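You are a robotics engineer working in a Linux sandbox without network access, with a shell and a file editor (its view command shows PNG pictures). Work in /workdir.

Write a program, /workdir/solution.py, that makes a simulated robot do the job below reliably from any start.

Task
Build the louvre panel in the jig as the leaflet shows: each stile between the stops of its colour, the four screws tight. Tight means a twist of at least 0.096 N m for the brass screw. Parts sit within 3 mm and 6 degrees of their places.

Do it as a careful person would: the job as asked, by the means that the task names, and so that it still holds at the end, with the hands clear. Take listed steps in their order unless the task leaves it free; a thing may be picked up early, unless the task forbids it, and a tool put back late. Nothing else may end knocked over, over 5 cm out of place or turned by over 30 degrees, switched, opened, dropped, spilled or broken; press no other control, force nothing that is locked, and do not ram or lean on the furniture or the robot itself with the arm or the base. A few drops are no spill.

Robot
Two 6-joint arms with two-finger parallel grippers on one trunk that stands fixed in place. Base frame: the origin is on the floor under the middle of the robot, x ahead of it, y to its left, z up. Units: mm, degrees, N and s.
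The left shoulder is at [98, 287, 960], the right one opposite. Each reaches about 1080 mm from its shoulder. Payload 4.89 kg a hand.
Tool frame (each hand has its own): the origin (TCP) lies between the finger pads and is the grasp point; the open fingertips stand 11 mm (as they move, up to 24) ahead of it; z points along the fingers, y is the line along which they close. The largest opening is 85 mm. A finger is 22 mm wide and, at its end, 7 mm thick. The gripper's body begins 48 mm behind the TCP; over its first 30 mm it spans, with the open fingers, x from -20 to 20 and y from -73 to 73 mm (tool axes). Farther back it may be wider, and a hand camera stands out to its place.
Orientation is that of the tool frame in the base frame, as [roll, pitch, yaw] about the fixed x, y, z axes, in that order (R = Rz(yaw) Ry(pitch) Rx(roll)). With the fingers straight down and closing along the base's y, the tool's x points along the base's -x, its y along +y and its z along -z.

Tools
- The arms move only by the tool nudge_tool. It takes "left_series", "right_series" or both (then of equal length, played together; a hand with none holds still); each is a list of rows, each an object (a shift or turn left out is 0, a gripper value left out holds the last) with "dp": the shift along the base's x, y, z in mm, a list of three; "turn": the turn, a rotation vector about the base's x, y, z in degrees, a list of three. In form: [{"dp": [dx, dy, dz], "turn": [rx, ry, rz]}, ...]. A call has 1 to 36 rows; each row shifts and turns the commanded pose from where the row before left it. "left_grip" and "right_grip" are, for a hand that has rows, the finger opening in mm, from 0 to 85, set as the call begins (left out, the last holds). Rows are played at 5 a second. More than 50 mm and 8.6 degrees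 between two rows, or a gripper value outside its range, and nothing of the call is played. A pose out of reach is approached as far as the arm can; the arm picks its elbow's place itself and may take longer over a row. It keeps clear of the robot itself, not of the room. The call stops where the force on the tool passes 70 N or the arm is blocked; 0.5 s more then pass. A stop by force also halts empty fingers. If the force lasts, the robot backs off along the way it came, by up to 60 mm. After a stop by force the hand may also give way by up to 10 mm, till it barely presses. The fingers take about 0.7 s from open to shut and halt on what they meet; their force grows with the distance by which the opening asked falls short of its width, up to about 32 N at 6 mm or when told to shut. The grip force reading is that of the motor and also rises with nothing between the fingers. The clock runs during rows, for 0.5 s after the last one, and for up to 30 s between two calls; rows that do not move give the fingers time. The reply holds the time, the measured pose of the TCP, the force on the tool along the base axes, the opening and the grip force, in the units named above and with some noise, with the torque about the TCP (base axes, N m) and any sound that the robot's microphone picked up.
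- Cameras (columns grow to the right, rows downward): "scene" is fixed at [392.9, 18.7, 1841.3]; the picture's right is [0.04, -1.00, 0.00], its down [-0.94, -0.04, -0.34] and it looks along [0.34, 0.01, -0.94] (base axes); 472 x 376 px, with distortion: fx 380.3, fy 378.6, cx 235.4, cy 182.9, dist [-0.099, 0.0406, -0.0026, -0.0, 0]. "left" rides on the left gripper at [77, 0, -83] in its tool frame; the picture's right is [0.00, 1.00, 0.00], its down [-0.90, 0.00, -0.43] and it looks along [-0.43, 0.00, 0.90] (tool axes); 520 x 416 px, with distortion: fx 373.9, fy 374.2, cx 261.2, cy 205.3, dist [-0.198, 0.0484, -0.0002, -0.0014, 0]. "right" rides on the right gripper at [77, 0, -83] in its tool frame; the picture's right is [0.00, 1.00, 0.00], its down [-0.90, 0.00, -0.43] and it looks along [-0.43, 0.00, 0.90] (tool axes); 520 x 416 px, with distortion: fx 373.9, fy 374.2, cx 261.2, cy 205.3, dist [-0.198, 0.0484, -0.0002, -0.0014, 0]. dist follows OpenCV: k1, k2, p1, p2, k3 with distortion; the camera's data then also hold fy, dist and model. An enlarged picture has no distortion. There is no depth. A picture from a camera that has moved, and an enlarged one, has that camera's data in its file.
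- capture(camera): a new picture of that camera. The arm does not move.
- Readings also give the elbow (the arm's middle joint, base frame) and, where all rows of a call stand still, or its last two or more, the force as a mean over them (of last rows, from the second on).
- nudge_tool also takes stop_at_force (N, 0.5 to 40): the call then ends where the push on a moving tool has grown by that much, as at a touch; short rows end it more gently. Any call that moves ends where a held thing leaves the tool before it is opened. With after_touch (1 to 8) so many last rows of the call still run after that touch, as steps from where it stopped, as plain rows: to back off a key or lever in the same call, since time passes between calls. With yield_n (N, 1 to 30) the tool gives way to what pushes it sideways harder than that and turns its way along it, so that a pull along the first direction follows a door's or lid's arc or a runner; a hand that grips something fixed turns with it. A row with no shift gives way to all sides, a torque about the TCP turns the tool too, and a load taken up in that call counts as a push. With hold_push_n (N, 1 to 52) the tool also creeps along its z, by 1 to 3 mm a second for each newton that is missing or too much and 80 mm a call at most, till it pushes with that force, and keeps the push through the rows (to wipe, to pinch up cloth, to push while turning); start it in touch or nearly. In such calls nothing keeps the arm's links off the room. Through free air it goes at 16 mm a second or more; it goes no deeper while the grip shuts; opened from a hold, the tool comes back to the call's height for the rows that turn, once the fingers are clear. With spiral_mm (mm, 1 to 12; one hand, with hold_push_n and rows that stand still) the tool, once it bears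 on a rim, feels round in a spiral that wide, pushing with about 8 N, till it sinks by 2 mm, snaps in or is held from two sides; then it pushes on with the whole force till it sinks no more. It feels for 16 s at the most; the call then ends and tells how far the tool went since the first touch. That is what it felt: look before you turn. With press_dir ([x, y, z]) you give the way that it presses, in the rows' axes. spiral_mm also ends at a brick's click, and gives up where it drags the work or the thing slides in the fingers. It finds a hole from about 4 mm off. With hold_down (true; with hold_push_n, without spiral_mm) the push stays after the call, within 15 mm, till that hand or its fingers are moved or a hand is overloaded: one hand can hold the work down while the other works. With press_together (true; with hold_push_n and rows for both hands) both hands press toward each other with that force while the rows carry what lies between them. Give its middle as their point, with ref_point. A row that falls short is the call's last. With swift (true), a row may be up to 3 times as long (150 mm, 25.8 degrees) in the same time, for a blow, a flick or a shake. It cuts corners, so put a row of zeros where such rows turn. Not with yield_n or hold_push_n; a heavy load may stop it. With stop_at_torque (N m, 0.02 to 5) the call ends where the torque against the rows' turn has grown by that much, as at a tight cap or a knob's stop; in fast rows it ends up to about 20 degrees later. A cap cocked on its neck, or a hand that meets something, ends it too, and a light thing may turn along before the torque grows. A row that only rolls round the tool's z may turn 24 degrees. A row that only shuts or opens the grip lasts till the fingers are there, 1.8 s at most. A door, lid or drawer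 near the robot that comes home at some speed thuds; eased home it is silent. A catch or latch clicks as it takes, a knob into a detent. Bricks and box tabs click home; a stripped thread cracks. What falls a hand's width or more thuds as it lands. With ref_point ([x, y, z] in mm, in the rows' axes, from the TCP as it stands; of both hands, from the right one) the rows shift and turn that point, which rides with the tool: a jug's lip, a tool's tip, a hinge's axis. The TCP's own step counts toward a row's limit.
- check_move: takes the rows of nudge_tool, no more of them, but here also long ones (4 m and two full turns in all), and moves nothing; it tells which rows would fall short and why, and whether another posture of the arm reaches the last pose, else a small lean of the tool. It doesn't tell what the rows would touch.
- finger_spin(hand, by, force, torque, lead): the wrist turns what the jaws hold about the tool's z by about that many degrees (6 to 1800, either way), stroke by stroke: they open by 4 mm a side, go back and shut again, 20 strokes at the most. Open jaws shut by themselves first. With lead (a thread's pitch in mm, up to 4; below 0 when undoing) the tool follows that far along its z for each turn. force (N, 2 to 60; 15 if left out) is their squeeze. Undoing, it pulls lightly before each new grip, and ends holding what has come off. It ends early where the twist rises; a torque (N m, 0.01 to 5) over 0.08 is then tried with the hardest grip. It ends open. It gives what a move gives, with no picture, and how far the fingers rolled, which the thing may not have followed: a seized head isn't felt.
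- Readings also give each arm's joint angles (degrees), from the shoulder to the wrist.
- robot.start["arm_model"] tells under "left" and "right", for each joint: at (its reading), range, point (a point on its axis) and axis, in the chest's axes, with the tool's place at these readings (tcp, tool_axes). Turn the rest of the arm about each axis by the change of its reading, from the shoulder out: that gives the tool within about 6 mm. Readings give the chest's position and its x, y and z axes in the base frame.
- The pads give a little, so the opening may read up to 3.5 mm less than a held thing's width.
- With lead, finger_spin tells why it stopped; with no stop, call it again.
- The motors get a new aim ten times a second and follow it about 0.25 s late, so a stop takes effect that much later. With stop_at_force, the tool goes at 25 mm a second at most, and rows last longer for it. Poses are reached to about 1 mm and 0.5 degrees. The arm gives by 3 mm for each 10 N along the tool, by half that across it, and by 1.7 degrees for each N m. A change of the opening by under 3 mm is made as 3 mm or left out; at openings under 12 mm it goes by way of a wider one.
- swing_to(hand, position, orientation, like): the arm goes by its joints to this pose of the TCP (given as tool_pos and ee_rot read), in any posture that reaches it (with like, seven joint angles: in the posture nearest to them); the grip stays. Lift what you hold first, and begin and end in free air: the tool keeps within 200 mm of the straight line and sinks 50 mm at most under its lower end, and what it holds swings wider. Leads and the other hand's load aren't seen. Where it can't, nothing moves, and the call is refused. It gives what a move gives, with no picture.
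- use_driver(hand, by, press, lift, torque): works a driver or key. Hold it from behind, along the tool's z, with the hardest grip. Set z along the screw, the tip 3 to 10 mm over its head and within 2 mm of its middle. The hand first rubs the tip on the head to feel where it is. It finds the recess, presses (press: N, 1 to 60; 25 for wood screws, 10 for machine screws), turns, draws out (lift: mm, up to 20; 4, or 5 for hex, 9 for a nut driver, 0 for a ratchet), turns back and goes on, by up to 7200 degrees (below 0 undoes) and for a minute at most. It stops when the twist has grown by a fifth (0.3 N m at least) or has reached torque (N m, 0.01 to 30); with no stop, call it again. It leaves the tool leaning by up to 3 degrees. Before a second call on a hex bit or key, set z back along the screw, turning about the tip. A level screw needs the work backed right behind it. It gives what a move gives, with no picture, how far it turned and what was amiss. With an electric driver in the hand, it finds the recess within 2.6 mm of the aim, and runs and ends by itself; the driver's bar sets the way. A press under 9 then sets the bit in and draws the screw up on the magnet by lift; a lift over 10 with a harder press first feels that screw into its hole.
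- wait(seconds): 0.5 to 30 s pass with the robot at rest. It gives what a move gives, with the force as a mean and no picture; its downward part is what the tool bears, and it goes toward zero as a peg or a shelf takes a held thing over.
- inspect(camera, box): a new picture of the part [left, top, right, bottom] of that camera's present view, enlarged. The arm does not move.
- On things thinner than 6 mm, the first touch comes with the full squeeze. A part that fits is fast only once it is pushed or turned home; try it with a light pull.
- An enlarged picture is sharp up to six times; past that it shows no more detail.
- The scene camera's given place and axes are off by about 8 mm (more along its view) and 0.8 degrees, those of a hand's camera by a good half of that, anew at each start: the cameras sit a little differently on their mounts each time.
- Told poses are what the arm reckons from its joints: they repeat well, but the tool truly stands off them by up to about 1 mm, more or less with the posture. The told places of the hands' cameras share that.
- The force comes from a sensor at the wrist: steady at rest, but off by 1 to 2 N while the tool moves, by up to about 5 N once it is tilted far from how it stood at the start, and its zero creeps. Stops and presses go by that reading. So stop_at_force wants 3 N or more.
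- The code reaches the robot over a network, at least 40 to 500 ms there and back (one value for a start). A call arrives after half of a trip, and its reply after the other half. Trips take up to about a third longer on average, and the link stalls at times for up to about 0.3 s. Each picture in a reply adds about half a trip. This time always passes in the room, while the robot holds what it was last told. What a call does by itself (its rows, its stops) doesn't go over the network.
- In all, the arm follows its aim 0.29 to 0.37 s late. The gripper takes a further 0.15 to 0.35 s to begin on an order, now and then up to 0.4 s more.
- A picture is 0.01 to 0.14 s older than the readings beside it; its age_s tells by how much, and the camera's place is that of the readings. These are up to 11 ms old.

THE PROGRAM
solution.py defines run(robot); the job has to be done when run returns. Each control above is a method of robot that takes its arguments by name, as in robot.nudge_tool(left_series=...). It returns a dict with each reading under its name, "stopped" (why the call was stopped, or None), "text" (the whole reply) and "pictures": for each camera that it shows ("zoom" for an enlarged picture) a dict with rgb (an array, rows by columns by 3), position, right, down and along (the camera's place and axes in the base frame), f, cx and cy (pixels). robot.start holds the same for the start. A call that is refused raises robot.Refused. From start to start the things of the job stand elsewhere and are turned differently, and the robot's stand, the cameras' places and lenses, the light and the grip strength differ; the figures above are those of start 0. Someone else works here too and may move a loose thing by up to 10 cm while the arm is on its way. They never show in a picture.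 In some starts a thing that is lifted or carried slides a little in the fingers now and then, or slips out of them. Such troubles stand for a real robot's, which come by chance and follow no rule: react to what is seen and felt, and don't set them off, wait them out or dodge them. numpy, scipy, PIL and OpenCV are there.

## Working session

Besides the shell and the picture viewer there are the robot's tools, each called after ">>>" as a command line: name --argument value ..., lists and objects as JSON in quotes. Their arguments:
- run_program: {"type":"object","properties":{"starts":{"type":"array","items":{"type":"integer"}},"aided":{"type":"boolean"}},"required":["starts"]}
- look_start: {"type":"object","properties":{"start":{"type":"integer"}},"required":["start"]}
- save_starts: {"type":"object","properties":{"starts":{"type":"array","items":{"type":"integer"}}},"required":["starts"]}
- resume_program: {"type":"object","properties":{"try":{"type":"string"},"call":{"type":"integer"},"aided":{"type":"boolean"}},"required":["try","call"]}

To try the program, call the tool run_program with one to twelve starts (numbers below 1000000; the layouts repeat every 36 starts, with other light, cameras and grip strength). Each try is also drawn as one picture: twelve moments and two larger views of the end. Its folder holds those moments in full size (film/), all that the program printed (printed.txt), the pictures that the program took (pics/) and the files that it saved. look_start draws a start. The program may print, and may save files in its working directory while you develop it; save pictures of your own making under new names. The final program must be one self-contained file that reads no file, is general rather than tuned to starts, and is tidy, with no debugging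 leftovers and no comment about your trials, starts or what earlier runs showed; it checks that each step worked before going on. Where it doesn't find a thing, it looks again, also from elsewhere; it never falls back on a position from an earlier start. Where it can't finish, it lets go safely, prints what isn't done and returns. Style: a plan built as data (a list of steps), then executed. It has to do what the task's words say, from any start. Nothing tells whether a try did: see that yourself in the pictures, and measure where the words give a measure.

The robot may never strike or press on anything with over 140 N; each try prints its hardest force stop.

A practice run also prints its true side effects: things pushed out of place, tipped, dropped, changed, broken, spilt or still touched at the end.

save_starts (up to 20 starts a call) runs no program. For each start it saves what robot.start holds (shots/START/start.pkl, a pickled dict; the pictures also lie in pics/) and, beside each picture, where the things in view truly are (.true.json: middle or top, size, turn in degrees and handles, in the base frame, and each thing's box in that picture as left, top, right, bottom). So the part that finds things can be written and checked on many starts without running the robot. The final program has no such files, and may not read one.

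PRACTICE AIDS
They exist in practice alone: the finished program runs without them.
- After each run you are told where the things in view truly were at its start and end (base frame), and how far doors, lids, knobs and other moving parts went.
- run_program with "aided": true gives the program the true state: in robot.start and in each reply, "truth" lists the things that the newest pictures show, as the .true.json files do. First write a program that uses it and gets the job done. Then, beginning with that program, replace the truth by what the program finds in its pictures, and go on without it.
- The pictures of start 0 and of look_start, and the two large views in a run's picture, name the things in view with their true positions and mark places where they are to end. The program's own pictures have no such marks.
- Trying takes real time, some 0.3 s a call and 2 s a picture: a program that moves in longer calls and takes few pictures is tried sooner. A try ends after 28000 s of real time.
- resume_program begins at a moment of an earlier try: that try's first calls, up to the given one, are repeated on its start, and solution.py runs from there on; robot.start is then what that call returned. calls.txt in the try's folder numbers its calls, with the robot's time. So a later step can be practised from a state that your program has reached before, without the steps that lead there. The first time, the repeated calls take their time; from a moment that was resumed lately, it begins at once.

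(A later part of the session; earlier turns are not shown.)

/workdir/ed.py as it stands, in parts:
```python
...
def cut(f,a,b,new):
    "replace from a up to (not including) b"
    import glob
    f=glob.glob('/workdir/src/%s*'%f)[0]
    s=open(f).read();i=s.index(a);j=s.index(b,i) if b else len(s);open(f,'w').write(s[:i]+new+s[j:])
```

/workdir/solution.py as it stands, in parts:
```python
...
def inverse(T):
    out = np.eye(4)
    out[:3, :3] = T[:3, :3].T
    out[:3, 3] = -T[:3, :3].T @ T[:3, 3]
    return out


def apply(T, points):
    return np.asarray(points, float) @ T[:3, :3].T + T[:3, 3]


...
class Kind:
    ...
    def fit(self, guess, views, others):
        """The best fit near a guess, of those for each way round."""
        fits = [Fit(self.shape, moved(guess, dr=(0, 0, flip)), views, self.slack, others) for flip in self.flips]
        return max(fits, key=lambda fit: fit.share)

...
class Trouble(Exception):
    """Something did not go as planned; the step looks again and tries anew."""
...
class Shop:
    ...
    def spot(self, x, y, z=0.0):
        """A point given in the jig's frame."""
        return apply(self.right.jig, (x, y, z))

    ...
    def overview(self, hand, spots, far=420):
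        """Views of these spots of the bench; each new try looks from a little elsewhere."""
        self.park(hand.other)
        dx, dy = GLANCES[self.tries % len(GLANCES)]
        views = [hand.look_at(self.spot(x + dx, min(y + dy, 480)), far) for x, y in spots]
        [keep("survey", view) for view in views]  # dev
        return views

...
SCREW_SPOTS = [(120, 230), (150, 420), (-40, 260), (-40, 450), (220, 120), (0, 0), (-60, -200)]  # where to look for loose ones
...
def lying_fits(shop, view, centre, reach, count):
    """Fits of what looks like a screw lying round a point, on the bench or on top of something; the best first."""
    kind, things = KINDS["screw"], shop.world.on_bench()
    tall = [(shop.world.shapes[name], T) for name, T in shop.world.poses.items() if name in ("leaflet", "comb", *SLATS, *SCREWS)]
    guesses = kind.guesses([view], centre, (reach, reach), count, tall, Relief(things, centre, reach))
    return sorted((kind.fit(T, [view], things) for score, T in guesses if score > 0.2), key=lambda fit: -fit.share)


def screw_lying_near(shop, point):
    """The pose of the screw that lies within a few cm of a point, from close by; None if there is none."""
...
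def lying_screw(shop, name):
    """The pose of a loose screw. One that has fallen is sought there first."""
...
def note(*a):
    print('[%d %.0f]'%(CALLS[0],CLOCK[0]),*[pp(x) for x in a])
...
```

```bash
cd /workdir && cat src/55_woodwork* 
```

```text
# ---------------------------------------------------------------- picking up and setting down

def grasp_pose(width, low, offset, tilt, flip):
    """The tool's pose in a part's frame: across its y, leaning along it, the pads' lowest corner at height low."""
    lean = np.radians(tilt)
    anchor = shift(offset, 0, low + 8 * np.cos(lean) + 11 * abs(np.sin(lean)))
    return anchor @ turn(z=flip) @ turn(y=-tilt) @ FINGERS_DOWN @ shift(z=8 - fingertip(width))


def bar_grasps(shape, T, depths, offsets, tilts, lean=0):
    """(cost, width, grasp) options across a bar that lies at this pose; the first depths and offsets are liked best."""
    R = upright(T)
    _, width, height = np.abs(shape.size @ R[:3, :3]).round()
    depths = [height - 0.9, height - 3] if height < 12 else depths
    return [(abs(tilt - lean) / 8 + abs(abs(offset) - abs(offsets[0])) / 12 + 2.5 * rank, width,
             R @ turn(z=flip) @ grasp_pose(width, height / 2 - depth, offset, tilt, 0))
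            for rank, depth in enumerate(depths) for flip in (0, 180) for tilt in tilts for offset in offsets]


def choose_grasp(hand, name, options, seats, rise=60.0, T=None):
    """Of (cost, width, grasp) options, the best one where the part is, or at T, and at some seat: (width, opening, grasp)."""
    best, T = (NO_WAY, None), hand.world.poses[name] if T is None else T
    for width in sorted({option[1] for option in options}):
        costs, _, grasps = (np.array(part) for part in zip(*[option for option in options if option[1] == width]))
        if len(seats):
            costs = costs + np.min([hand.price(seat @ grasps, width + 4, (name,), rise) for seat in seats], 0)
        for snag in hand.world.snags:
            costs = costs + 8 * (np.linalg.norm((T @ grasps)[:, :3, 3] - snag, axis=1) < 15)
        for spare, extra in ((10, 0.0), (5, 1.5)):
            total = costs + extra + hand.price(T @ grasps, width + spare, (name,), rise)
            if total.min() < best[0]:
                best = total.min(), (width, width + spare, grasps[total.argmin()])
    note("grasp", name, best[0], *(best[1] or ()))  # dev
    return best[1]


def way_out(tool):
    """The steepest way up between the pads of a tool at this pose."""
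    across = tool[:3, 1]
    return unit((0, 0, 1.001) - across * across[2])


def between_pads(measured, grasp):
    """A load's pose in the tool frame: as measured, but square and midway between the pads."""
    (x, _, z), (_, pitch, _) = difference(inverse(grasp), measured)
    return moved(inverse(grasp), (x, 0, z), (0, pitch, 0))


def take(hand, name, choice, slack, rise=60.0, touch=False):
    """Grips a thing as chosen, after a last look from above, and lifts it. With touch, feels for the bench first."""
    if choice is None:
        raise Trouble(f"there is no way to grip the {name}")
    world, (width, opening, grasp) = hand.world, choice
    up = way_out(world.poses[name] @ grasp)
    hand.travel(moved(world.poses[name] @ grasp, rise * up), opening)
    view = hand.look()
    keep("hover " + name, view, T=world.poses[name])  # dev
    if not world.refit(name, [view], slack):
        raise Trouble(f"the {name} has been moved")
    goal = world.poses[name] @ grasp
    hand.settle(moved(goal, np.round(rise * up)))
    if not hand.slide((4 * touch - rise) * up, 6.0) and touch:
        hand.slide((0, 0, -7), 3.0, 1.0)
    if distance(hand.pose, goal)[0] < 3.2:
        hand.grip(0)
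    note("gripped", hand.gap, hand.force, np.r_[difference(goal, hand.pose)])  # dev
    if abs(hand.gap - width) > 3.5:
        world.snags.append(goal[:3, 3])
        hand.grip(max(opening, hand.gap + 5))
        hand.line(moved(hand.aim, rise * up), 15)
        raise Trouble(f"the fingers did not close on the {name}")
    hand.held, hand.load = name, (world.shapes[name], between_pads(inverse(hand.pose) @ world.poses[name], grasp))
    world.drop(name)
    world.lost.pop(name, None)
    if hand.line(above(hand.aim, 15), 5) or hand.line(above(hand.aim, rise - 15), 15):
        raise Trouble(f"the {name} did not come up")


def fit_slid(hand, tool, views, slack):
    """The fit of a hand's load, with its tool at this pose. If need be, it is sought further down between the pads."""
    shape, held = hand.load
    best = Fit(shape, tool @ held, views, slack)
    if min(best.share, best.support) < 0.7:
        pinch, enough = tool @ shift(z=fingertip(hand.gap) - 5), best.share + best.support + 0.25
        for sag, swing in itertools.product(np.arange(5) * slack[2], (0, -8, 8, -16, 16)):
            T = moved(pinch, -sag * way_out(tool), swing * tool[:3, 1]) @ inverse(pinch) @ tool @ held
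            fit = Fit(shape, T, views, slack)
            if fit.share + fit.support > enough:
                best, enough = fit, fit.share + fit.support + 0.05
    return best


def check_load(hand, view, slack):
    """Brings the load's pose in the fingers up to date from a view of the hand's own camera."""
    shape, held = hand.load
    fit = fit_slid(hand, view.tool, [view], slack)
    keep("load " + hand.held, view, T=fit.pose)  # dev
    note("load", hand.gap, fit.share, fit.support, np.r_[difference(view.tool @ held, fit.pose)])  # dev
    if fit.share < 0.5:
        raise Trouble(f"the {hand.held} has shifted in the fingers")
    hand.load = shape, inverse(view.tool) @ fit.pose
    view.blinds[1] = shape, fit.pose


def best_seat(hand, seats, rise=60.0):
    """The number of the seat that the hand reaches best with its load."""
    prices = hand.price(np.array(seats) @ inverse(hand.load[1]), hand.gap + 4, rise=rise)
    if prices.min() >= NO_WAY:
        raise Trouble(f"the {hand.held} cannot be brought to its place as it is held")
    return prices.argmin()


def lower(hand, goal, mouth):
    """Lowers the load to the goal's height, most gently between the two heights of mouth. Tells how far short it stays.

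    A part that is caught at one end turns in the fingers at a light push, so a twist ends the descent too."""
    stages = (mouth[0], 6.0, 3.0), (mouth[1], 3.5, 0.5), (5, 6.0, 3.0), (-4, 6.0, 1.0)
    idle, before, short = hand.torque, np.inf, hand.pose[2, 3] - goal[2, 3]
    while 1.0 < short < before - 1.2 and np.linalg.norm(hand.torque - idle) < 0.25:
        height, force, step = next(stage for stage in stages if short > stage[0] + 2)
        met = hand.slide((0, 0, height - short), force, step)
        before, short = short, hand.pose[2, 3] - goal[2, 3]
        note("down", met, hand.force, hand.torque - idle, np.r_[difference(goal, hand.pose)])  # dev
    return short


def leave(hand, rise=60.0):
    """Lets go of the load where it stands, and draws the fingers off it."""
    shape, held = hand.load
    hand.world.put(hand.held, shape, hand.pose @ held)
    hand.release(hand.gap + 6)
    hand.line(moved(hand.aim, rise * way_out(hand.aim)), 15)


def set_down(hand, seats):
    """Sets the load down gently, at the best of these poses."""
    goal = seats[best_seat(hand, seats)] @ inverse(hand.load[1])
    hand.travel(above(goal, 60))
    if not hand.slide((0, 0, -52), 4.0):
        hand.slide((0, 0, -14), 3.0, 1.0)
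    note("set down", hand.held, hand.force, goal, np.r_[difference(goal, hand.pose)])  # dev
    leave(hand)


# ---------------------------------------------------------------- stiles, rails and beads

GRIP_SLACK = (1.5, 3, 1, 0.3, 0.3, 1)
LOAD_SLACK = (6, 0.4, 5, 0.4, 6, 0.4)
SEARCH = [(0, 0), (-1, 0), (1, 0), (0, 1), (0, -1), (0, 0), (-2, 0), (2, 0)]  # the shifts tried where a part does not go in


def woodwork_grasps(shape, T, depths=(25, 18, 12)):
    return bar_grasps(shape, T, depths, np.array([0, -1, 1, -2, 2, -3, 3]) * 0.08 * shape.size[0], range(-40, 41, 8))


def lay_aside(shop, name, seats=()):
    """Lays a part on a free spot from where it can be brought to one of the seats.

    One that does not lie the right way up is set down on an edge, so that it tips over onto its next face."""
    hand, world, shape = shop.right, shop.world, kind_of(name).shape
    T = world.poses[name] if hand.held != name else FINGERS_DOWN @ hand.load[1]
    R = upright(T)
    length, width, height = np.abs(shape.size @ R[:3, :3])
    tipping = R[2, 2] < 0.5
    spots = shop.free_spots(length, width + 30 * tipping)
    if hand.held != name:
        take(hand, name, choose_grasp(hand, name, woodwork_grasps(shape, T, (10,) if tipping else (18, 12)), ()), GRIP_SLACK)
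    tilt = tipping * (np.degrees(np.arctan2(width, height)) + 7)
    lift = (width * np.sin(np.radians(tilt)) + height * np.cos(np.radians(tilt))) / 2
    rolls = [side * tilt for side in (-1, 1) if (turn(x=90 * side) @ inverse(R))[2, 2] > -0.5] if tipping else [0]
    rests = np.array([spot @ flat(0, 0, lift, yaw) @ turn(x=roll) @ inverse(R) for spot in spots for yaw in (0, 180) for roll in rolls])
    if not len(rests):
        raise Trouble(f"there is no room on the bench for the {name}")
    prices = hand.price(rests @ inverse(hand.load[1]), hand.gap + 6) + np.linspace(0, 3, len(rests))
    rests = rests[np.argsort(prices)]
    if len(seats) and not tipping:
        options = woodwork_grasps(shape, np.eye(4), (18,))
        tried = rests[::max(1, len(rests) // 60)][:40]
        rests = list(itertools.islice((T for T in tried if choose_grasp(hand, name, options, seats, T=T)), 3)) or rests
    set_down(hand, rests[:3])
    if tipping:
        world.lost[name] = world.poses.pop(name)


def pick_woodwork(shop, name, seats):
    hand = shop.right
    for _ in range(4):
        T = shop.locate(hand, name, shop.survey_woodwork)
        choice = choose_grasp(hand, name, woodwork_grasps(kind_of(name).shape, T), seats) if upright(T)[2, 2] > 0.5 else None
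        if choice is not None:
            return take(hand, name, choice, GRIP_SLACK)
        lay_aside(shop, name, seats)
    raise Trouble(f"the {name} does not come to lie where it can be taken")


def clear_jig(shop):
    """Looks for the woodwork, and moves what lies on the jig to the bench."""
    hand, world = shop.right, shop.world
    if hand.held:
        lay_aside(shop, hand.held)
    overview = shop.survey_woodwork()
    for name in WOODWORK:
        if name not in world.poses:
            shop.hunt(hand, name, overview)
    for name in WOODWORK:
        if np.all(np.abs(apply(inverse(hand.jig) @ world.poses[name], world.shapes[name].skin)[:, :2]) < (118, 150), 1).any():
            shop.locate(hand, name, shop.survey_woodwork)
            lay_aside(shop, name)
    shop.jig_cleared = True


def between_stiles(shop, y, z):
    """The pose midway between the stiles as they lie, at y along the panel and z over the plate."""
    near, far = (apply(shop.world.poses[name], (x, 5, 0))[:2] for name, x in (("red stile", -y), ("blue stile", y)))
    return flat(*(near + far) / 2, PLATE + z, np.degrees(np.arctan2(*(far - near)[::-1])))


def stile_seats(shop, side):
    return [shop.right.jig @ flat(90 * side, 0, 18, 90 * side)]


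def rail_seats(shop, side):
    return [between_stiles(shop, 120 * side, 18) @ turn(z=flip) for flip in (0, 180)]


def bead_seats(shop, side):
    return [shop.world.poses["blue stile" if side > 0 else "red stile"] @ shift(z=22)]


def view_panel(shop, stiles=True):
    """Looks at the whole panel and, unless told not to, brings the stiles' poses up to date."""
    view = shop.right.look_at(shop.spot(0, 0, 30), 300)
    keep("panel", view)  # dev
    for name in sorted(shop.seated & {"red stile", "blue stile"}) if stiles else ():
        shop.world.refit(name, [view], (2, 1, 2, 0.2, 0.2, 0.5))
    return view


def panel_offset(shop, view):
    """How far off its known place the panel shows from here. What the hand holds shows just as far off."""
    world, offsets = shop.world, [(np.inf, np.zeros(3))]
    for name in ("red stile", "blue stile"):
        fit = Fit(world.shapes[name], world.poses[name], [view], (2, 1.5, 2, 0.3, 0.3, 0.2), world.things(skip=(name,)))
        note("offset", name, fit.share, fit.spread, difference(world.poses[name], fit.pose)[0])  # dev
        if fit.share > 0.6:
            offsets.append((fit.spread[0], difference(world.poses[name], fit.pose)[0]))
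    return shift(*min(offsets, key=lambda offset: offset[0])[1])


def snug_down(hand, goal, out, mouth):
    """Lowers a stile or a bead a little inboard, then brings it against the jig's outer stops. Tells how far short it stays."""
    hand.settle(above(moved(goal, -2 * out), hand.pose[2, 3] - goal[2, 3]))
    short = lower(hand, goal, mouth)
    if short > 4.5:
        return short
    hand.line(above(hand.aim, 2), 2)
    hand.slide(5 * out, 3.0, 0.5)
    note("against", hand.force, np.r_[difference(goal, hand.pose)])  # dev
    return lower(hand, goal, mouth)


def miss_of(T, seat, reach):
    """How far a part's two ends, so far from its middle, are off their places."""
    ends = [(-reach, 0, 0), (reach, 0, 0)]
    return apply(T, ends) - apply(seat, ends)


def fit_woodwork(shop, name, seats_of, side):
    hand, world = shop.right, shop.world
    shop.park(shop.left)
    if hand.held:
        lay_aside(shop, hand.held)
    pick_woodwork(shop, name, seats_of(shop, side))
    way = best_seat(hand, seats_of(shop, side))
    seat = seats_of(shop, side)[way]
    along, out = seat[:3, 0], -seat[:3, 1]
    for dx, dy in SEARCH:
        hand.travel(above(seat @ inverse(hand.load[1]), 62))
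        view = hand.look()
        check_load(hand, view, LOAD_SLACK)
        best_seat(hand, [seat])
        if seats_of is rail_seats:
            goal = panel_offset(shop, view) @ seat @ shift(dx, dy) @ inverse(hand.load[1])
            hand.settle(above(goal, 62))
            short = lower(hand, goal, (39, 28))
        else:
            goal = seat @ shift(1.5 * dx - shop.misses.get(name, 0.0), dy) @ inverse(hand.load[1])
            short = snug_down(hand, goal, out, (46, 38) if seats_of is stile_seats else (11, 4))
        if short < 2.2:
            break
        hand.line(above(hand.aim, 62 - short), 10)
    else:
        raise Trouble(f"the {name} does not go down into its place")
    leave(hand)
    view = view_panel(shop, stiles=seats_of is not bead_seats)
    if not world.refit(name, [view], (4, 3, 2, 0.5, 1, 1.5)):
        raise Trouble(f"the {name} is not to be seen in its place")
    miss = miss_of(world.poses[name], seats_of(shop, side)[way], HOLE_X)
    note("MISS", name, miss.ravel())  # dev
    allowed = 1.5 + 0.15 * shop.tries if seats_of is bead_seats else 2.3
    if abs(miss.mean(0) @ along) > allowed or np.abs(miss).max() > 2.5:
        shop.misses[name] = shop.misses.get(name, 0.0) + np.clip(0.7 * miss.mean(0) @ along, -1, 1)
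        raise Trouble(f"the {name} is not quite in its place")
    shop.seated.add(name)
```

```bash
cd /workdir && cat src/60_slats* src/70_screws* 
```

```text
# ---------------------------------------------------------------- slats
# The grooves slope so that only the right hand can follow them; the left one fetches the slats for it.

SLAT_SLACK = (6, 0.3, 5, 0.5, 5, 0.5)


def pick_slat(shop, name):
    """Takes a slat near one end: by its faces where it stands on edge, by its edges where it lies flat."""
    hand = shop.left
    T = shop.locate(hand, name, shop.survey_supplies)
    if abs(T[2, 2]) > 0.7:
        options = bar_grasps(SLAT, T, (20, 13), (-52, -44, -60), (30, 24, 38, 12), 30)
    else:
        options = bar_grasps(SLAT, T, (), (-52, -44, -60, -68), range(-24, 41, 8), 8)
    options += [(cost + 1, width, grasp @ turn(z=180)) for cost, width, grasp in options]
    take(hand, name, choose_grasp(hand, name, options, (), 50.0), (1.5, 2, 1, 1, 0.3, 1), 50.0)


def watch_load(hand, far, yaw, tilt):
    """The other hand's view of the slat in this hand, and the slat's pose in it."""
    guess = hand.pose @ hand.load[1]
    view = hand.other.look_at(guess[:3, 3], far, yaw, tilt, (0, 15, -15, 30, -30), grip=50.0)
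    view.blinds.append((gripper_shape(hand.gap), hand.pose))
    fit = fit_slid(hand, hand.pose, [view], SLAT_SLACK)
    keep("watch", view, T=fit.pose)  # dev
    note("watch", fit.share, fit.support, np.r_[difference(np.eye(4), inverse(guess) @ fit.pose)])  # dev
    if fit.share < 0.55:
        raise Trouble(f"the slat has shifted in the {hand.side} hand")
    view.blinds.append((SLAT, fit.pose))
    return view, fit.pose


def meeting(shop):
    """Where over the jig to pass the slat on, and its pose in the left hand for that."""
    left, right = shop.left, shop.right
    helds = [T for T in (left.load[1] @ half for half in HALF_TURNS) if inverse(T)[0, 3] > 0]
    options = [(right.jig @ flat(x, y, 125, yaw) @ turn(x=roll), held)
               for x, y in ((-20, -20), (-50, 20)) for yaw in (90, 70, 110, 180, 0) for roll in range(-45, 46, 15) for held in helds]
    costs = np.arange(len(options)) * 0.02
    for hand, poses in ((left, [T @ inverse(held) for T, held in options]), (right, [T @ FINGERS_DOWN for T, _ in options])):
        poses = np.array(poses)
        costs += hand.price(poses, 50.0) + 10 * (1 + poses[:, 2, 2]) ** 2
    note("meeting", costs.min(), options[costs.argmin()][0])  # dev
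    return options[costs.argmin()]


def hand_over(shop, depth):
    """Passes the slat from the left hand to the right one, which grips it so deep."""
    left, right, name = shop.left, shop.right, shop.left.held
    shop.park(right)
    place, held = meeting(shop)
    left.load = SLAT, held
    left.travel(place @ inverse(held))
    _, slat = watch_load(left, 210, (yaw_of(place) - 25) % 180 - 45, 45)
    left.load = SLAT, inverse(left.pose) @ slat
    grasps = np.array([grasp_pose(7, 19 - depth, offset, 0, 0) for offset in (-20, -26, -32, -38)])
    grasp = grasps[np.minimum(right.room(slat @ grasps, 22.0, skip=("other load",)), 5).argmax()]
    goal = slat @ grasp
    right.travel(goal @ shift(z=-36), 22.0)
    right.settle(goal @ shift(z=-36))
    if right.slide(goal[:3, 3] - right.pose[:3, 3], 4.0):
        right.line(right.aim @ shift(z=-36))
        raise Trouble("the right hand met the slat")
    right.settle(goal)
    right.grip(0)
    note("taken over", right.gap, right.force, right.torque, np.r_[difference(goal, right.pose)])  # dev
    if abs(right.gap - 7) > 3:
        right.grip(22)
        right.line(right.aim @ shift(z=-36))
        raise Trouble("the right hand did not get the slat")
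    right.held, right.load = name, (SLAT, between_pads(inverse(right.pose) @ slat, grasp))
    left.release(22)
    left.line(left.aim @ shift(z=-60), 20)


def slide_down(hand, length, force):
    """Goes along the grooves by whole steps of the arm. Tells whether it met something."""
    steps = int(round(length / np.sqrt(2)))
    marks = [*range(2, abs(steps), 2), abs(steps)]
    return hand.play([moved(hand.aim, np.sign(steps) * k * np.array([0, 1, -1])) for k in marks], stop_at_force=force)


def sight_slat(shop):
    """Brings the slat's pose in the right hand up to date; the left camera sees its face, and so how it has slid.

    Tells how far across the grooves the right camera sees the panel off its known place."""
    hand = shop.right
    view, seen = watch_load(hand, 230, -90, 45)
    guess = hand.pose @ hand.load[1]
    (x, _, z), (_, pitch, _) = difference(np.eye(4), inverse(guess) @ inverse(panel_offset(shop, view)) @ seen)
    hand.load = SLAT, nudged(hand.load[1], (x, 0, z, 0, pitch, 0))
    across = panel_offset(shop, hand.look())[:3, 3] @ guess[:3, 1]
    note("sight", np.array([x, z, pitch]), across)  # dev
    return across


def enter_slat(shop, place):
    """Slides the slat into its grooves as far as the fingers can follow, and lets go. Tells how far it has yet to go."""
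    hand = shop.right

    def short():
        return (inverse(seat) @ hand.pose @ hand.load[1])[2, 3]

    shop.park(shop.left)
    hand.travel(place @ shift(z=66) @ inverse(hand.load[1]))
    for dx, dy in SEARCH:
        seat = place @ shift(y=sight_slat(shop))
        goals = np.array([seat @ shift(dx, 0.9 * dy, z) @ inverse(hand.load[1]) for z in range(12, 55)])
        stop = 12 + np.argmax(np.r_[hand.room(goals[:16], 11.0) > 0.5, True])
        hand.line(goals[-1], 6)
        hand.settle(goals[-1])
        note("slat at", dx, dy, stop, (inverse(seat) @ hand.pose @ hand.load[1]))  # dev
        slide_down(hand, short() - stop, 4.0)
        left_to_go = short()
        note("slid", left_to_go, hand.force, hand.torque)  # dev
        if left_to_go < 30.5:
            hand.release(11)
            slide_down(hand, -18, 15.0)
            return left_to_go
        slide_down(hand, left_to_go - 54, 15.0)
    raise Trouble("the slat does not enter its grooves")


def push_slat(shop, place, out):
    """Pushes a slat that stands out by so much to the ends of its grooves, with the shut fingertips."""
    hand, push = shop.right, place @ shift(y=4) @ grasp_pose(0, 19, -10, 0, 0)
    hand.travel(push @ shift(z=-out - 8), 0.0)
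    slide_down(hand, out + 9, 5.0)
    note("pushed", (inverse(push) @ hand.pose)[:3, 3], hand.force)  # dev
    hand.line(hand.aim @ shift(z=-50), 15)


def slat_in_grooves(shop, name, place):
    """Looks for a slat in the grooves. Tells how far its ends are off their places, or None if there is none."""
    world = shop.world
    shop.park(shop.left)
    view = view_panel(shop)
    fits = [Fit(SLAT, place @ shift(z=out), [view], (2, 0.5, 5, 1, 2, 0.3), world.things(skip=(name,))) for out in (0, 10, 20, 30)]
    fit = max(fits, key=lambda fit: fit.share - 0.1 * (fit is not fits[0]))
    note("MISS", name, np.array([fit.share for fit in fits]), miss_of(fit.pose, place, 80).ravel())  # dev
    if fit.share < 0.55 or abs((inverse(place) @ fit.pose)[1, 3]) > 2.5:
        return None
    world.put(name, SLAT, fit.pose)
    return miss_of(fit.pose, place, 80)


def fit_slat(shop, name, y, depth):
    def place():
        return between_stiles(shop, y, 19) @ turn(x=45)

    held = name in (shop.left.held, shop.right.held)
    miss = slat_in_grooves(shop, name, place()) if shop.tries and not held else None
    if miss is not None:
        push_slat(shop, place(), np.linalg.norm(miss, axis=1).max())
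    else:
        if not held:
            shop.park(shop.right)
            pick_slat(shop, name)
        if shop.right.held != name:
            hand_over(shop, depth)
        out = enter_slat(shop, place())
        shop.world.lost[name] = place()
        push_slat(shop, place(), out)
    miss = slat_in_grooves(shop, name, place())
    if miss is None or miss[:, 2].max() > 1.8 or np.linalg.norm(miss, axis=1).max() > 3.5:
        raise Trouble("the slat is not home")
    shop.seated.add(name)


# ---------------------------------------------------------------- screws
# The left hand stands each screw in its hole, holding it by the head.

SCREWS = [f"screw {k}" for k in range(1, 5)]
BEAD_TOP = PLATE + 44
STARTED, DRIVEN = BEAD_TOP + 3, BEAD_TOP - 8  # the height of a screw's middle, stood in its hole and tight
SCREW_SPOTS = [(120, 230), (150, 420), (-40, 260), (-40, 450), (220, 120), (0, 0), (-60, -200)]  # where to look for loose ones


def head_grasp(lean):
    """The tool's pose in a standing screw's frame, with the head just inside the pads' ends."""
    return shift(z=10) @ turn(y=-lean) @ FINGERS_DOWN @ shift(-3, 0, 4.5 - fingertip(9))


def lying_grasp(yaw, tilt):
    """The tool's pose in a lying screw's frame, with the pads' lowest corner on the bench.

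    At yaw 0 or 180 the pads meet the sides of the head; at 90 or 270 they meet the screw's two ends."""
    x, height, width = (9.9, 4.65, 9.0) if yaw % 180 == 0 else (0.0, 3.4, 24.0)
    sin, cos = abs(np.sin(np.radians(tilt))), np.cos(np.radians(tilt))
    inset = np.clip(0.35 * height / max(sin, 0.01), height / (sin + cos), 11)
    depth = (height - inset * sin) / cos
    anchor = turn(y=-83) @ shift(x, 0, height - 3.4) @ turn(z=yaw) @ turn(y=-tilt)
    return anchor @ FINGERS_DOWN @ shift(np.sign(tilt) * (inset - 11), 0, depth - fingertip(width))


def facing(point, z, turns):
    """Upright poses over a point, turned by these angles from the left arm's heading."""
    return [flat(*point[:2], z, heading("left", point) + yaw) for yaw in turns]


def look_down_at(shop, point, far):
    return shop.left.look_at(point, far, heading("left", point), 10)


def standing_screws(shop):
    world = shop.world
    if shop.tries or "screw block" not in world.poses:
        shop.survey_supplies()
    if "screw block" not in world.poses:
        return []
    view = shop.left.look_at(apply(world.poses["screw block"], (0, 0, 15)), 220, tilt=20)
    keep("block", view)  # dev
    if not world.refit("screw block", [view], (4, 4, 0, 0, 0, 2)):
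        raise Trouble("the screw block is not where it was")
    fits = [Fit(SCREW, world.poses["screw block"] @ shift(x, 0, 16), [view], (1.5, 1.5, 0, 1, 1, 0), world.things())
            for x in (-75, -25, 25, 75)]
    note("standing", np.array([fit.share for fit in fits]))  # dev
    return [facing(fit.pose[:3, 3], BENCH + 16, [0])[0] for fit in fits if fit.share > 0.6]


def lying_fits(shop, view, centre, reach, count):
    """Fits of what looks like a screw lying round a point, on the bench or on top of something; the best first."""
    kind, things = KINDS["screw"], shop.world.on_bench()
    tall = [(shop.world.shapes[name], T) for name, T in shop.world.poses.items() if name in ("leaflet", "comb", *SLATS, *SCREWS)]
    guesses = kind.guesses([view], centre, (reach, reach), count, tall, Relief(things, centre, reach))
    return sorted((kind.fit(T, [view], things) for score, T in guesses if score > 0.2), key=lambda fit: -fit.share - fit.support)


def screw_lying_near(shop, point):
    """The pose of the screw that lies within a few cm of a point, from close by; None if there is none."""
    view = look_down_at(shop, point, 170)
    keep("lying", view)  # dev
    fits = lying_fits(shop, view, point, 36, 3)
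    note("lying", *[np.r_[fit.share, fit.pose[:3, 3].round()] for fit in fits])  # dev
    return fits[0].pose if fits and fits[0].share + fits[0].support > 1.25 else None


def lying_screw(shop, name):
    """The pose of a loose screw. One that has fallen is sought there first."""
    fallen = [apply(inverse(shop.right.jig), T[:3, 3])[:2] for T in [shop.world.lost.get(name)] if T is not None]
    for x, y in [*fallen, *SCREW_SPOTS]:
        view, = shop.overview(shop.left, [(x, y)], 300)
        fits = lying_fits(shop, view, shop.spot(x, y), 220, 8)
        note("loose", *[np.r_[fit.share, fit.pose[:3, 3].round()] for fit in fits])  # dev
        for fit in fits[:3]:
            T = screw_lying_near(shop, fit.pose[:3, 3]) if fit.share + fit.support > 1.0 else None
            if T is not None:
                return T
    raise Trouble("no screw is to be seen")


def handy_rests(shop):
    """Free places on the bench where a screw would lie with its head toward the left arm."""
    spots = [shop.spot(x, y) for x in range(-120, 81, 40) for y in range(200, 481, 40)]
    rests = np.array([facing(spot, BENCH, [180])[0] @ KINDS["screw"].rest for spot in spots])
    room = gaps_to(rests[:, None, :3, 3], np.zeros(1), shop.world.things(skip=("bench",)))
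    prices = shop.left.price(rests @ lying_grasp(0, -60), 19.0, ("bench",), 30.0) + 0.1 * np.maximum(60 - room, 0)
    return list(rests[np.argsort(prices)[:4]])


def lay_handy(shop, name):
    """Lays a screw that cannot be taken by its head where it can."""
    hand, rests = shop.left, handy_rests(shop)
    options = [(abs(tilt) / 10 + extra, width, lying_grasp(yaw, tilt)) for tilt in range(-48, 49, 8)
               for width, yaws, extra in ((9.0, (0, 180), 0), (24.0, (90, 270), 3)) for yaw in yaws]
    take(hand, name, choose_grasp(hand, name, options, rests, 30.0), (0, 1.5, 1.5, 5, 0, 0), 30.0, touch=True)
    set_down(hand, rests)


def pick_screw(shop, name, seats):
    hand, world = shop.left, shop.world
    for other in set(SCREWS) - shop.seated:
        world.drop(other)
    standing = []
    if (shop.block_in_use or shop.tries) and (name not in world.lost or shop.tries > 2):
        standing = standing_screws(shop)
        shop.block_in_use = len(standing) > 1
    if standing:
        world.put(name, SCREW, standing[0])
        options = [(abs(lean - 15) / 8 + abs(yaw) / 30, 9.0, turn(z=yaw) @ head_grasp(lean))
                   for lean in (10, 16, 22, 28, 33, 37) for yaw in (0, -25, 25, -50, 50)]
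        return take(hand, name, choose_grasp(hand, name, options, seats, 30.0), (2, 2, 0, 1, 1, 0), 30.0)
    T = lying_screw(shop, name)
    for _ in range(2):
        world.put(name, SCREW, T)
        options = [((60 - tilt) / 4, 9.0, lying_grasp(0, -tilt)) for tilt in (60, 56, 52, 48)]
        choice = choose_grasp(hand, name, options, seats, 30.0)
        if choice is not None:
            return take(hand, name, choice, (0, 1.5, 1.5, 5, 0, 0), 30.0, touch=True)
        lay_handy(shop, name)
        T = screw_lying_near(shop, world.poses.pop(name)[:3, 3])
        if T is None:
            break
    raise Trouble("the screw does not lie where it can be taken")


def find_hole(view, place):
    """The middle of the screw hole near its place, or None if it does not show."""
    keep("hole", view)  # dev
    fit = Fit(HOLE, shift(*place), [view], (3, 3, 0, 0, 0, 0))
    note("hole", fit.share, fit.pose[:3, 3] - place)  # dev
    return fit.pose[:3, 3] if fit.share > 0.75 else None


def stands_in_hole(shop, name, view, hole):
    """Whether a screw shows standing in a hole, and the hole no longer does. If so, it counts as seated."""
    fit = Fit(SCREW, facing(hole, STARTED, [0])[0], [view], (1.5, 1.5, 1, 2, 2, 0), shop.world.things(skip=(name,)))
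    note("STANDS", name, fit.share, fit.support, fit.pose[:3, 3] - (*hole[:2], STARTED), tilt_of(fit.pose))  # dev
    if fit.share < 0.5 or fit.pose[2, 3] > STARTED + 4 or np.linalg.norm(fit.pose[:2, 3] - hole[:2]) > 3.5:
        return False
    shop.world.put(name, SCREW, facing(fit.pose[:3, 3], STARTED, [0])[0])
    shop.seated.add(name)
    return True


def fit_screw(shop, name, side, end):
    hand = shop.left
    shop.park(shop.right)
    place = apply(hand.jig, (95 * side, HOLE_X * end, 44))
    view = look_down_at(shop, place, 160)
    hole = find_hole(view, place)
    if hand.held != name:
        if hole is None and stands_in_hole(shop, name, view, place):
            return
        pick_screw(shop, name, facing(place, STARTED, range(-45, 46, 15)))
    if hole is None:
        hole = find_hole(look_down_at(shop, place, 160), place)
    if hole is None:
        raise Trouble("the screw hole is not to be seen")
    seats = facing(hole, STARTED, range(-45, 46, 15))
    seat = seats[best_seat(hand, [above(seat, 1) for seat in seats], 30.0)]
    hover = above(seat, 21) @ inverse(hand.load[1])
    beside = moved(hover, shop.spot(104 * side, 150, 52) - place)  # the way along the bead keeps the screw off the open slats
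    if hand.room([beside], load=hand.load)[0] > 14:
        hand.travel(beside)
    hand.travel(hover)
    for dx, dy in [*SEARCH, (1, 1), (-1, -1), (1, -1), (-1, 1)]:
        check_load(hand, hand.look(), (0.5, 0.4, 0.8, 3, 6, 0))
        goal = seat @ shift(dx, dy) @ inverse(hand.load[1])
        hand.settle(above(goal, 14))
        hand.slide((0, 0, -15), 3.5, 1.0)
        short = hand.pose[2, 3] - goal[2, 3]
        note("screw down", dx, dy, hand.force, np.r_[difference(goal, hand.pose)])  # dev
        if short < 3.5:
            break
        hand.line(above(hand.aim, 21 - short), 6)
    else:
        raise Trouble("the screw does not enter its hole")
    leave(hand, 30.0)
    shop.world.lost[name] = shop.world.poses.pop(name)
    view = hand.look()
    keep("stood", view)  # dev
    if not stands_in_hole(shop, name, view, hole):
        raise Trouble("the screw does not stand in its hole")
```

```bash
cd /workdir && cat src/80_driver* src/90_plan* devlib.py r.sh mk.sh l.sh w.sh p.sh
```

```text
# ---------------------------------------------------------------- the electric driver
# It runs while it is pushed onto a screw, until its clutch clicks. The left hand holds it at a slant, to reach the far screws.

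DRIVER_SLACK = (4, 1, 6, 1, 8, 1)
AIM_OFFSETS = [(0, 0, 0), (0, 0, 0), (1, 0, 0), (-1, 0, 0), (0, 1, 0), (0, -1, 0)]  # try by try


def driver_seats(shop, name):
    """The driver's poses with its tip on a screw's head."""
    head = apply(shop.world.poses[name], (0, 0, 12))
    return facing(head, head[2] + BIT, [yaw + flip for yaw in range(-45, 46, 15) for flip in (0, 180)])


def pick_driver(shop):
    hand, world = shop.left, shop.world
    if shop.tries or "driver" not in world.poses:
        shop.survey_supplies()
    if "driver" not in world.poses:
        raise Trouble("the electric driver is not to be seen")
    T = world.poses["driver"]
    view = hand.look_at(apply(T, (0, 0, -30)), 200, heading("left", T[:3, 3]), 35)
    keep("pre driver", view, T=T)  # dev
    if not world.refit("driver", [view], (4, 4, 0.5, 0.5, 0.5, 4)):
        raise Trouble("the electric driver is not where it was")
    options = [(abs(lean - 46) / 4, 42.0, turn(z=flip) @ shift(z=-24) @ turn(y=-lean) @ FINGERS_DOWN)
               for flip in (0, 180) for lean in (42, 46, 50, 54)]
    seats = [above(seat, 2) for seat in driver_seats(shop, SCREWS[0])]
    take(hand, "driver", choose_grasp(hand, "driver", options, seats, 50.0), (2, 2, 0.3, 0.3, 0.3, 2), 50.0)
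    shop.driver_home = above(hand.pose @ hand.load[1], -50)
    hand.line(above(hand.aim, 36), 12)


def sight_screw(shop, name):
    """The way from the bit's tip to the screw's head, as the right camera sees the two from two sides."""
    left, world = shop.left, shop.world
    screw, driver = world.poses[name], left.pose @ left.load[1]
    views = [shop.right.look_at(apply(screw, (0, 0, 22)), 200, yaw, 50, (0, -15, 15)) for yaw in (25, 95)]
    [keep("sight", view, T=driver, screw=screw) for view in views]  # dev
    tip = Fit(TIP, driver @ shift(z=-BIT), views, (4, 4, 3, 1, 1, 0))
    head = Fit(SCREW, screw, views, (2.5, 2.5, 2.5, 1, 1, 0), world.things(skip=(name,)))
    note("sight", tip.share, (inverse(driver) @ tip.pose)[:3, 3], tip.spread, head.share, difference(screw, head.pose)[0])  # dev
    if min(tip.share, head.share) < 0.5:
        raise Trouble("the bit and the screw are not to be seen")
    return apply(head.pose, (0, 0, 12)) - tip.pose[:3, 3]


def hold_bead(shop, name):
    """Sets the right hand's shut fingertips on the bead, beside a screw and the driver."""
    hand = shop.right
    x, y, _ = apply(inverse(hand.jig), shop.world.poses[name][:3, 3])
    options = [(abs(apart - 60) / 10 + abs(lean - 40) / 8 + abs(yaw - 90) / 15,
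                hand.jig @ flat(90 * np.sign(x), y - apart, 44, yaw) @ turn(z=flip) @ grasp_pose(0, 0, 0, tilt, 0))
               for apart in (50, 80) if y - apart > -128 for lean in (24, 32, 40, 50, 60) for yaw in range(30, 121, 15)
               for flip, tilt in ((0, lean), (180, -lean))]
    costs, poses = (np.array(part) for part in zip(*options))
    room = hand.room(shift(z=25) @ poses, 0.0)
    costs += hand.price(shift(z=6) @ poses, 0.0, rise=20.0) + np.maximum(22 - room, 0) + NO_WAY * (room < 8)
    note("hold", costs.min(), room[costs.argmin()], poses[costs.argmin()])  # dev
    if costs.min() < NO_WAY:
        hand.travel(above(poses[costs.argmin()], 20), 0.0)
        if not hand.slide((0, 0, -16), 5.0):
            hand.slide((0, 0, -9), 4.0, 1.0)
        hand.line(above(hand.aim, -1))
        note("holding", hand.force, np.r_[difference(poses[costs.argmin()], hand.pose)])  # dev


def withdraw(shop, name, idle):
    """Draws the bit out. It clings to the screw, so the twist is taken off it and the other hand holds the work down."""
    hand = shop.left
    try:
        hold_bead(shop, name)
    finally:
        hand.rest()
        for _ in range(3):
            twist = hand.torque[2] - idle
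            note("twist", twist, hand.force, hand.torque, hand.pose)  # dev
            if abs(twist) < 0.08:
                break
            hand.play([moved(hand.aim, dr=(0, 0, np.round(9 * twist) / 2))] * 2)
        hand.line(above(hand.aim, 14), 2)
        hand.line(above(hand.aim, 18), 9)
        hand.aim = hand.pose
        note("out", hand.force, hand.pose, hand.reply["right_ft_force"])  # dev
    shop.right.line(above(shop.right.aim, 20), 10)
    shop.park(shop.right)


def tighten(shop, name):
    hand, world = shop.left, shop.world
    shop.park(shop.right)
    if hand.held != "driver":
        pick_driver(shop)
    way = best_seat(hand, [above(seat, 2) for seat in driver_seats(shop, name)], 20.0)
    hand.travel(above(driver_seats(shop, name)[way], 22) @ inverse(hand.load[1]))
    check_load(hand, hand.look(), DRIVER_SLACK)
    hand.settle(above(driver_seats(shop, name)[way], 16) @ inverse(hand.load[1]))
    goal = moved(hand.pose, sight_screw(shop, name) + AIM_OFFSETS[shop.tries % len(AIM_OFFSETS)])
    hand.line(above(goal, 6), 6)
    hand.settle(above(goal, 6))
    hand.slide((0, 0, -10), 4.0, 1.0)
    idle, height, tight = hand.torque[2], np.inf, False
    while height - hand.pose[2, 3] > 1.0 and not tight:
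        height = hand.pose[2, 3]
        hand.play([hand.aim] * 15, hold_push_n=10, press_dir=[0, 0, -1])
        tight = "click" in str(hand.reply.get("heard")) or abs(hand.torque[2] - idle) > 0.25
        note("drive", hand.force, hand.torque, np.r_[difference(goal, hand.pose)], hand.gap)  # dev
    sunk = apply(hand.pose @ hand.load[1], (0, 0, -BIT))[2] - 10
    world.poses[name][2, 3] = np.clip(sunk, DRIVEN, STARTED)
    note("SUNK", name, tight, sunk)  # dev
    withdraw(shop, name, idle)
    if not tight or sunk > DRIVEN + 3:
        raise Trouble("the screw has not been driven home")


def put_driver_back(shop):
    hand = shop.left
    if hand.held != "driver":
        return
    guess = flat(*shop.driver_home[:2, 3], BENCH + 70, 0)
    view = hand.look_at(guess[:3, 3], 230, heading("left", guess[:3, 3]), 45)
    keep("socket", view)  # dev
    socket = Fit(SOCKET, guess, [view], (6, 6, 0, 0, 0, 0))
    note("socket", socket.share, socket.pose[:3, 3] - guess[:3, 3])  # dev
    if socket.share < 0.7:
        raise Trouble("the driver's place is not to be seen")
    home = flat(*socket.pose[:2, 3], BENCH + 226.5, yaw_of(shop.driver_home))
    hand.travel(above(home, 85) @ inverse(hand.load[1]))
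    check_load(hand, hand.look(), DRIVER_SLACK)
    goal = moved(home, (*np.multiply(2, SEARCH[shop.tries % len(SEARCH)]), 0)) @ inverse(hand.load[1])
    hand.settle(above(goal, 75))
    short = lower(hand, goal, (67, 56))
    if short > 2.5:
        hand.line(above(hand.aim, 85 - short), 10)
        raise Trouble("the driver does not go into its place")
    leave(hand, 70.0)


# ---------------------------------------------------------------- the plan

def park_hands(shop):
    shop.park(shop.left)
    shop.park(shop.right)


PLAN = [
    ("find the jig", Shop.set_up),
    ("find the slats, screws and tools", Shop.survey_supplies),
    ("clear the jig", clear_jig),
    ("lay the red stile", fit_woodwork, "red stile", stile_seats, -1),
    ("lay the blue stile", fit_woodwork, "blue stile", stile_seats, 1),
    ("fit the left rail", fit_woodwork, "rail 1", rail_seats, 1),
    ("fit the right rail", fit_woodwork, "rail 2", rail_seats, -1),
    *((f"slide in {name}", fit_slat, name, y, 15 if y > -80 else 9) for name, y in zip(SLATS, range(80, -81, -32))),
    ("lay the far bead", fit_woodwork, "bead 1", bead_seats, 1),
    ("lay the near bead", fit_woodwork, "bead 2", bead_seats, -1),
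    *((f"stand {name} in its hole", fit_screw, name, *corner) for name, corner in zip(SCREWS, itertools.product((1, -1), (-1, 1)))),
    *((f"tighten {name}", tighten, name) for name in SCREWS),
    ("put the driver back", put_driver_back),
    ("clear the hands", park_hands),
]
TRIES = 8


def back_off(shop):
    """After a trouble: checks what the hands hold, and raises those that are close to something."""
    for hand in (shop.left, shop.right):
        hand.rest()
        hand.aim = hand.pose
        if not hand.held and hand.room([hand.pose], 85.0)[0] < 10:
            hand.line(moved(hand.aim, 45 * way_out(hand.aim)), 15, stop_at_force=15)


def attempt(shop, title, action, *details):
    """Does a step, trying again after a trouble. Tells whether it is done."""
    shop.world.snags.clear()
    for shop.tries in range(TRIES):
        try:
            if shop.tries:
                back_off(shop)
            action(shop, *details)
            return True
        except (Trouble, shop.robot.Refused) as trouble:
            print(f"{title}: {trouble}")
            note("TROUBLE", title, trouble, shop.left.reply["stopped"], shop.right.reply["stopped"])  # dev
    return False


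def let_go(shop):
    """Lowers what the hands still hold until it rests on something, and releases it."""
    for hand in (shop.left, shop.right):
        if hand.held == "driver":
            put_driver_back(shop)
        elif hand.held:
            hand.slide((0, 0, BENCH - hand.pose[2, 3]), 4.0)
            leave(hand)
    park_hands(shop)


def run(robot):
    shop = Shop(robot)
    for number, step in enumerate(PLAN):
        if not attempt(shop, *step):
            attempt(shop, "let go", let_go)
            print("Not done: " + "; ".join(title for title, *_ in PLAN[number:]))
            return
    print("The panel is built.")


import pickle,time,traceback,os
np.set_printoptions(precision=2,suppress=True,linewidth=200)
CALLS=[0];CLOCK=[0];LOG=[]
class Spy:
    def __init__(s,r): s._r=r;s.start=r.start;s.Refused=r.Refused;s.truth=r.start.get('truth')
    def __getattr__(s,n):
        f=getattr(s._r,n)
        def g(**k):
            r=f(**k);CALLS[0]+=1;CLOCK[0]=r.get('clock',CLOCK[0])
            if r.get('truth'): s.truth=r['truth']
            for key in r:
                if 'sound' in key or 'heard' in key: note('SOUND',r[key])
            if r.get('stopped') and 'stop_at_force' not in k: note('STOP',n,r['stopped'])
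            return r
        return g
def note(*a):
    print('[%d %.0f]'%(CALLS[0],CLOCK[0]),*[pp(x) for x in a])
def pp(x):
    if isinstance(x,np.ndarray) and x.shape==(4,4): return '<%s r%s>'%(x[:3,3].round(1),Rotation.from_matrix(x[:3,:3]).as_euler('xyz',degrees=True).round(1))
    if isinstance(x,(float,np.floating)): return '%.2f'%x
    return x
def keep(tag,view,**k):
    v=View.__new__(View);v.__dict__.update(view.__dict__);v.rgb=np.clip(view.rgb,0,255).astype(np.uint8);v.smooth=None
    v.blinds=[(s.__dict__,T) for s,T in view.blinds]
    pickle.dump((v.__dict__,k),open('v%04d_%s_%d.pkl'%(CALLS[0],tag.replace(' ','_'),len(LOG)),'wb'));LOG.append(0)
def named(s):
    for k,v in [*globals().items(),*(('STILE["%s"]'%k,v) for k,v in STILE.items())]:
        if v is s: return k
    return s.__dict__
def unnamed(v):
    if isinstance(v,str): return eval(v)
    s=Shape.__new__(Shape);s.__dict__.update(v);return s
def checkpoint(job,tag):
    d=dict(calls=CALLS[0],poses=job.world.poses,lost=job.world.lost,shapes={k:named(v) for k,v in job.world.shapes.items()},
        hands={h.side:dict(mount=h.mount,tint=h.tint,aim=h.aim,jig=h.jig,held=h.held,pose=h.pose,gap=h.gap,load=h.load and (named(h.load[0]),h.load[1])) for h in(job.left,job.right)},
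        job={k:v for k,v in job.__dict__.items() if k not in('robot','world','left','right')})
    pickle.dump(d,open('ck_%s.pkl'%tag,'wb'))
def restore(job,path):
    d=pickle.load(open(path,'rb'));CALLS[0]=d['calls'];job.world.poses=d['poses'];job.world.lost=d.get('lost',{});job.jig_cleared=True
    for k,v in d['shapes'].items(): job.world.shapes[k]=unnamed(v)
    for h in(job.left,job.right):
        h.__dict__.update(d['hands'][h.side])
        if h.load: h.load=unnamed(h.load[0]),h.load[1]
    job.__dict__.update(d['job'])
def run(robot):
    shop=Shop(Spy(robot));first=0;t0=time.process_time()
    if RESUME: restore(shop,RESUME[0]);first=RESUME[1]
    try:
        for number,step in list(enumerate(PLAN))[first:LAST]:
            if number in SKIP: continue
            STEP[0]=number;ok=attempt(shop,*step)
            if not ok:
                note('FAILED',number,step[0])
                if not GO_ON or number<5 or shop.left.held or shop.right.held: break
                shop.world.drop(step[2] if len(step)>2 else '')
            shop.right.rest();checkpoint(shop,'%02d'%(number+1));note('DONE',number,step[0],'tries',shop.tries,'cpu',time.process_time()-t0)
        else: note('ALL DONE')
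    except Exception: traceback.print_exc(file=__import__('sys').stdout)
    print(' '*3000)
STEP=[0];DROPS={};RNG=np.random.default_rng(1)
_play=Hand.play
def chaos_play(self,poses,grip=None,**k):
    "dev only: lets the load fall during a travel. DROPS: step -> list of (travel count with load, share of the way)"
    todo=DROPS.get(STEP[0])
    if todo and self.held and not k and sys._getframe(1).f_code.co_name=='travel' and len(poses)>3:
        n,share=todo[0]
        if n>0: todo[0]=(n-1,share)
        else:
            todo.pop(0);c=max(2,int(len(poses)*share));held=self.held
            if c>2: _play(self,poses[:c-2])
            self.held=None;_play(self,poses[c-2:c+1],self.gap+16);note('CHAOS drop',held,self.pose@self.load[1]);_play(self,[self.aim]*2);_play(self,[self.aim]*5,0);self.held=held
            self.mind_load();return True
    return _play(self,poses,grip,**k)
Hand.play=chaos_play
import sys
RESUME=None;LAST=99;SKIP=();GO_ON=False
#!/bin/sh
# r.sh RUN STEP [extra python]: dev build that resumes RUN before plan step STEP; prints the call number. r.sh - : full dev build
cd /workdir
if [ "$1" = "-" ]; then echo "$2" > /tmp/t.py; else
f=$(ls /workdir/runs/$1*/ck_$(printf %02d $2).pkl | tail -1)
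printf "RESUME=('$f',$2)\n$3\n" > /tmp/t.py
python3 -c "import pickle;print('$f',pickle.load(open('$f','rb'))['calls'])"; fi
./mk.sh /tmp/t.py
#!/bin/sh
# usage: mk.sh [dev files]; with no argument builds the final program (lines ending in "# dev" dropped)
cd /workdir
if [ $# -eq 0 ]; then cat src/*.py | grep -v '# dev$' > solution.py; else cat src/*.py devlib.py "$@" > solution.py; fi
python3 -c "import ast;ast.parse(open('/workdir/solution.py').read())"
#!/bin/sh
# l.sh RUN PATTERN [width]: filtered log
for d in $(ls -d /workdir/runs/$1*); do echo "== $(basename $d)"; sed 's/  */ /g;s/\[ /[/g' $d/printed.txt | grep -E "$2" | cut -c1-${3:-140}; done
#!/bin/sh
# w.sh RUN FROM TO [pattern] [width]: log lines between two call numbers
sed 's/  */ /g;s/\[ /[/g' /workdir/runs/$1*/printed.txt | awk -F'[][ ]' -v a=$2 -v b=$3 '/^\[/ && $2>=a && $2<=b' | grep -E "${4:-.}" | cut -c1-${5:-170}
#!/bin/sh
# print the latest (or given) run's log
d=$(ls -d /workdir/runs/${1:-}* | tail -1); sed 's/  */ /g' $d/printed.txt | cut -c1-${W:-220} | grep -v '^ *$' | tail -${2:-60}
```

```bash
cd /workdir && cat ed.py && python3 - <<'E'
from ed import *
cut('70','def lying_screw(shop, name):','def handy_rests', '''def lying_screw(shop, name):
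    """The pose of a loose screw. One that has fallen is sought there first."""
    fallen = [apply(inverse(shop.right.jig), T[:3, 3])[:2] for T in [shop.world.lost.get(name)] if T is not None]
    checked = []
    for x, y in [*fallen, *SCREW_SPOTS]:
        view, = shop.overview(shop.left, [(x, y)], 300)
        fits = lying_fits(shop, view, shop.spot(x, y), 220, 10)
        note("loose", *[np.r_[fit.share, fit.support, fit.pose[:3, 3].round()] for fit in fits[:5]])  # dev
        points = [fit.pose[:3, 3] for fit in fits if fit.share + fit.support > 1.0]
        for point in [p for p in points if all(np.linalg.norm(p - q) > 15 for q in checked)][:3]:
            checked.append(point)
            T = screw_lying_near(shop, point)
            if T is not None:
                return T
    raise Trouble("no screw is to be seen")


''')
E
./r.sh - "GO_ON=True;TRIES=4" && python3 -m pyflakes solution.py 2>&1 | head
```

```text
def sub(f,a,b,n=1):
    import glob
    f=glob.glob('/workdir/src/%s*'%f)[0]
    s=open(f).read();assert s.count(a)>=1,(f,a);open(f,'w').write(s.replace(a,b) if n==0 else s.replace(a,b,n))
def cut(f,a,b,new):
    "replace from a up to (not including) b"
    import glob
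    f=glob.glob('/workdir/src/%s*'%f)[0]
    s=open(f).read();i=s.index(a);j=s.index(b,i) if b else len(s);open(f,'w').write(s[:i]+new+s[j:])
python3.13: No module named pyflakes
```

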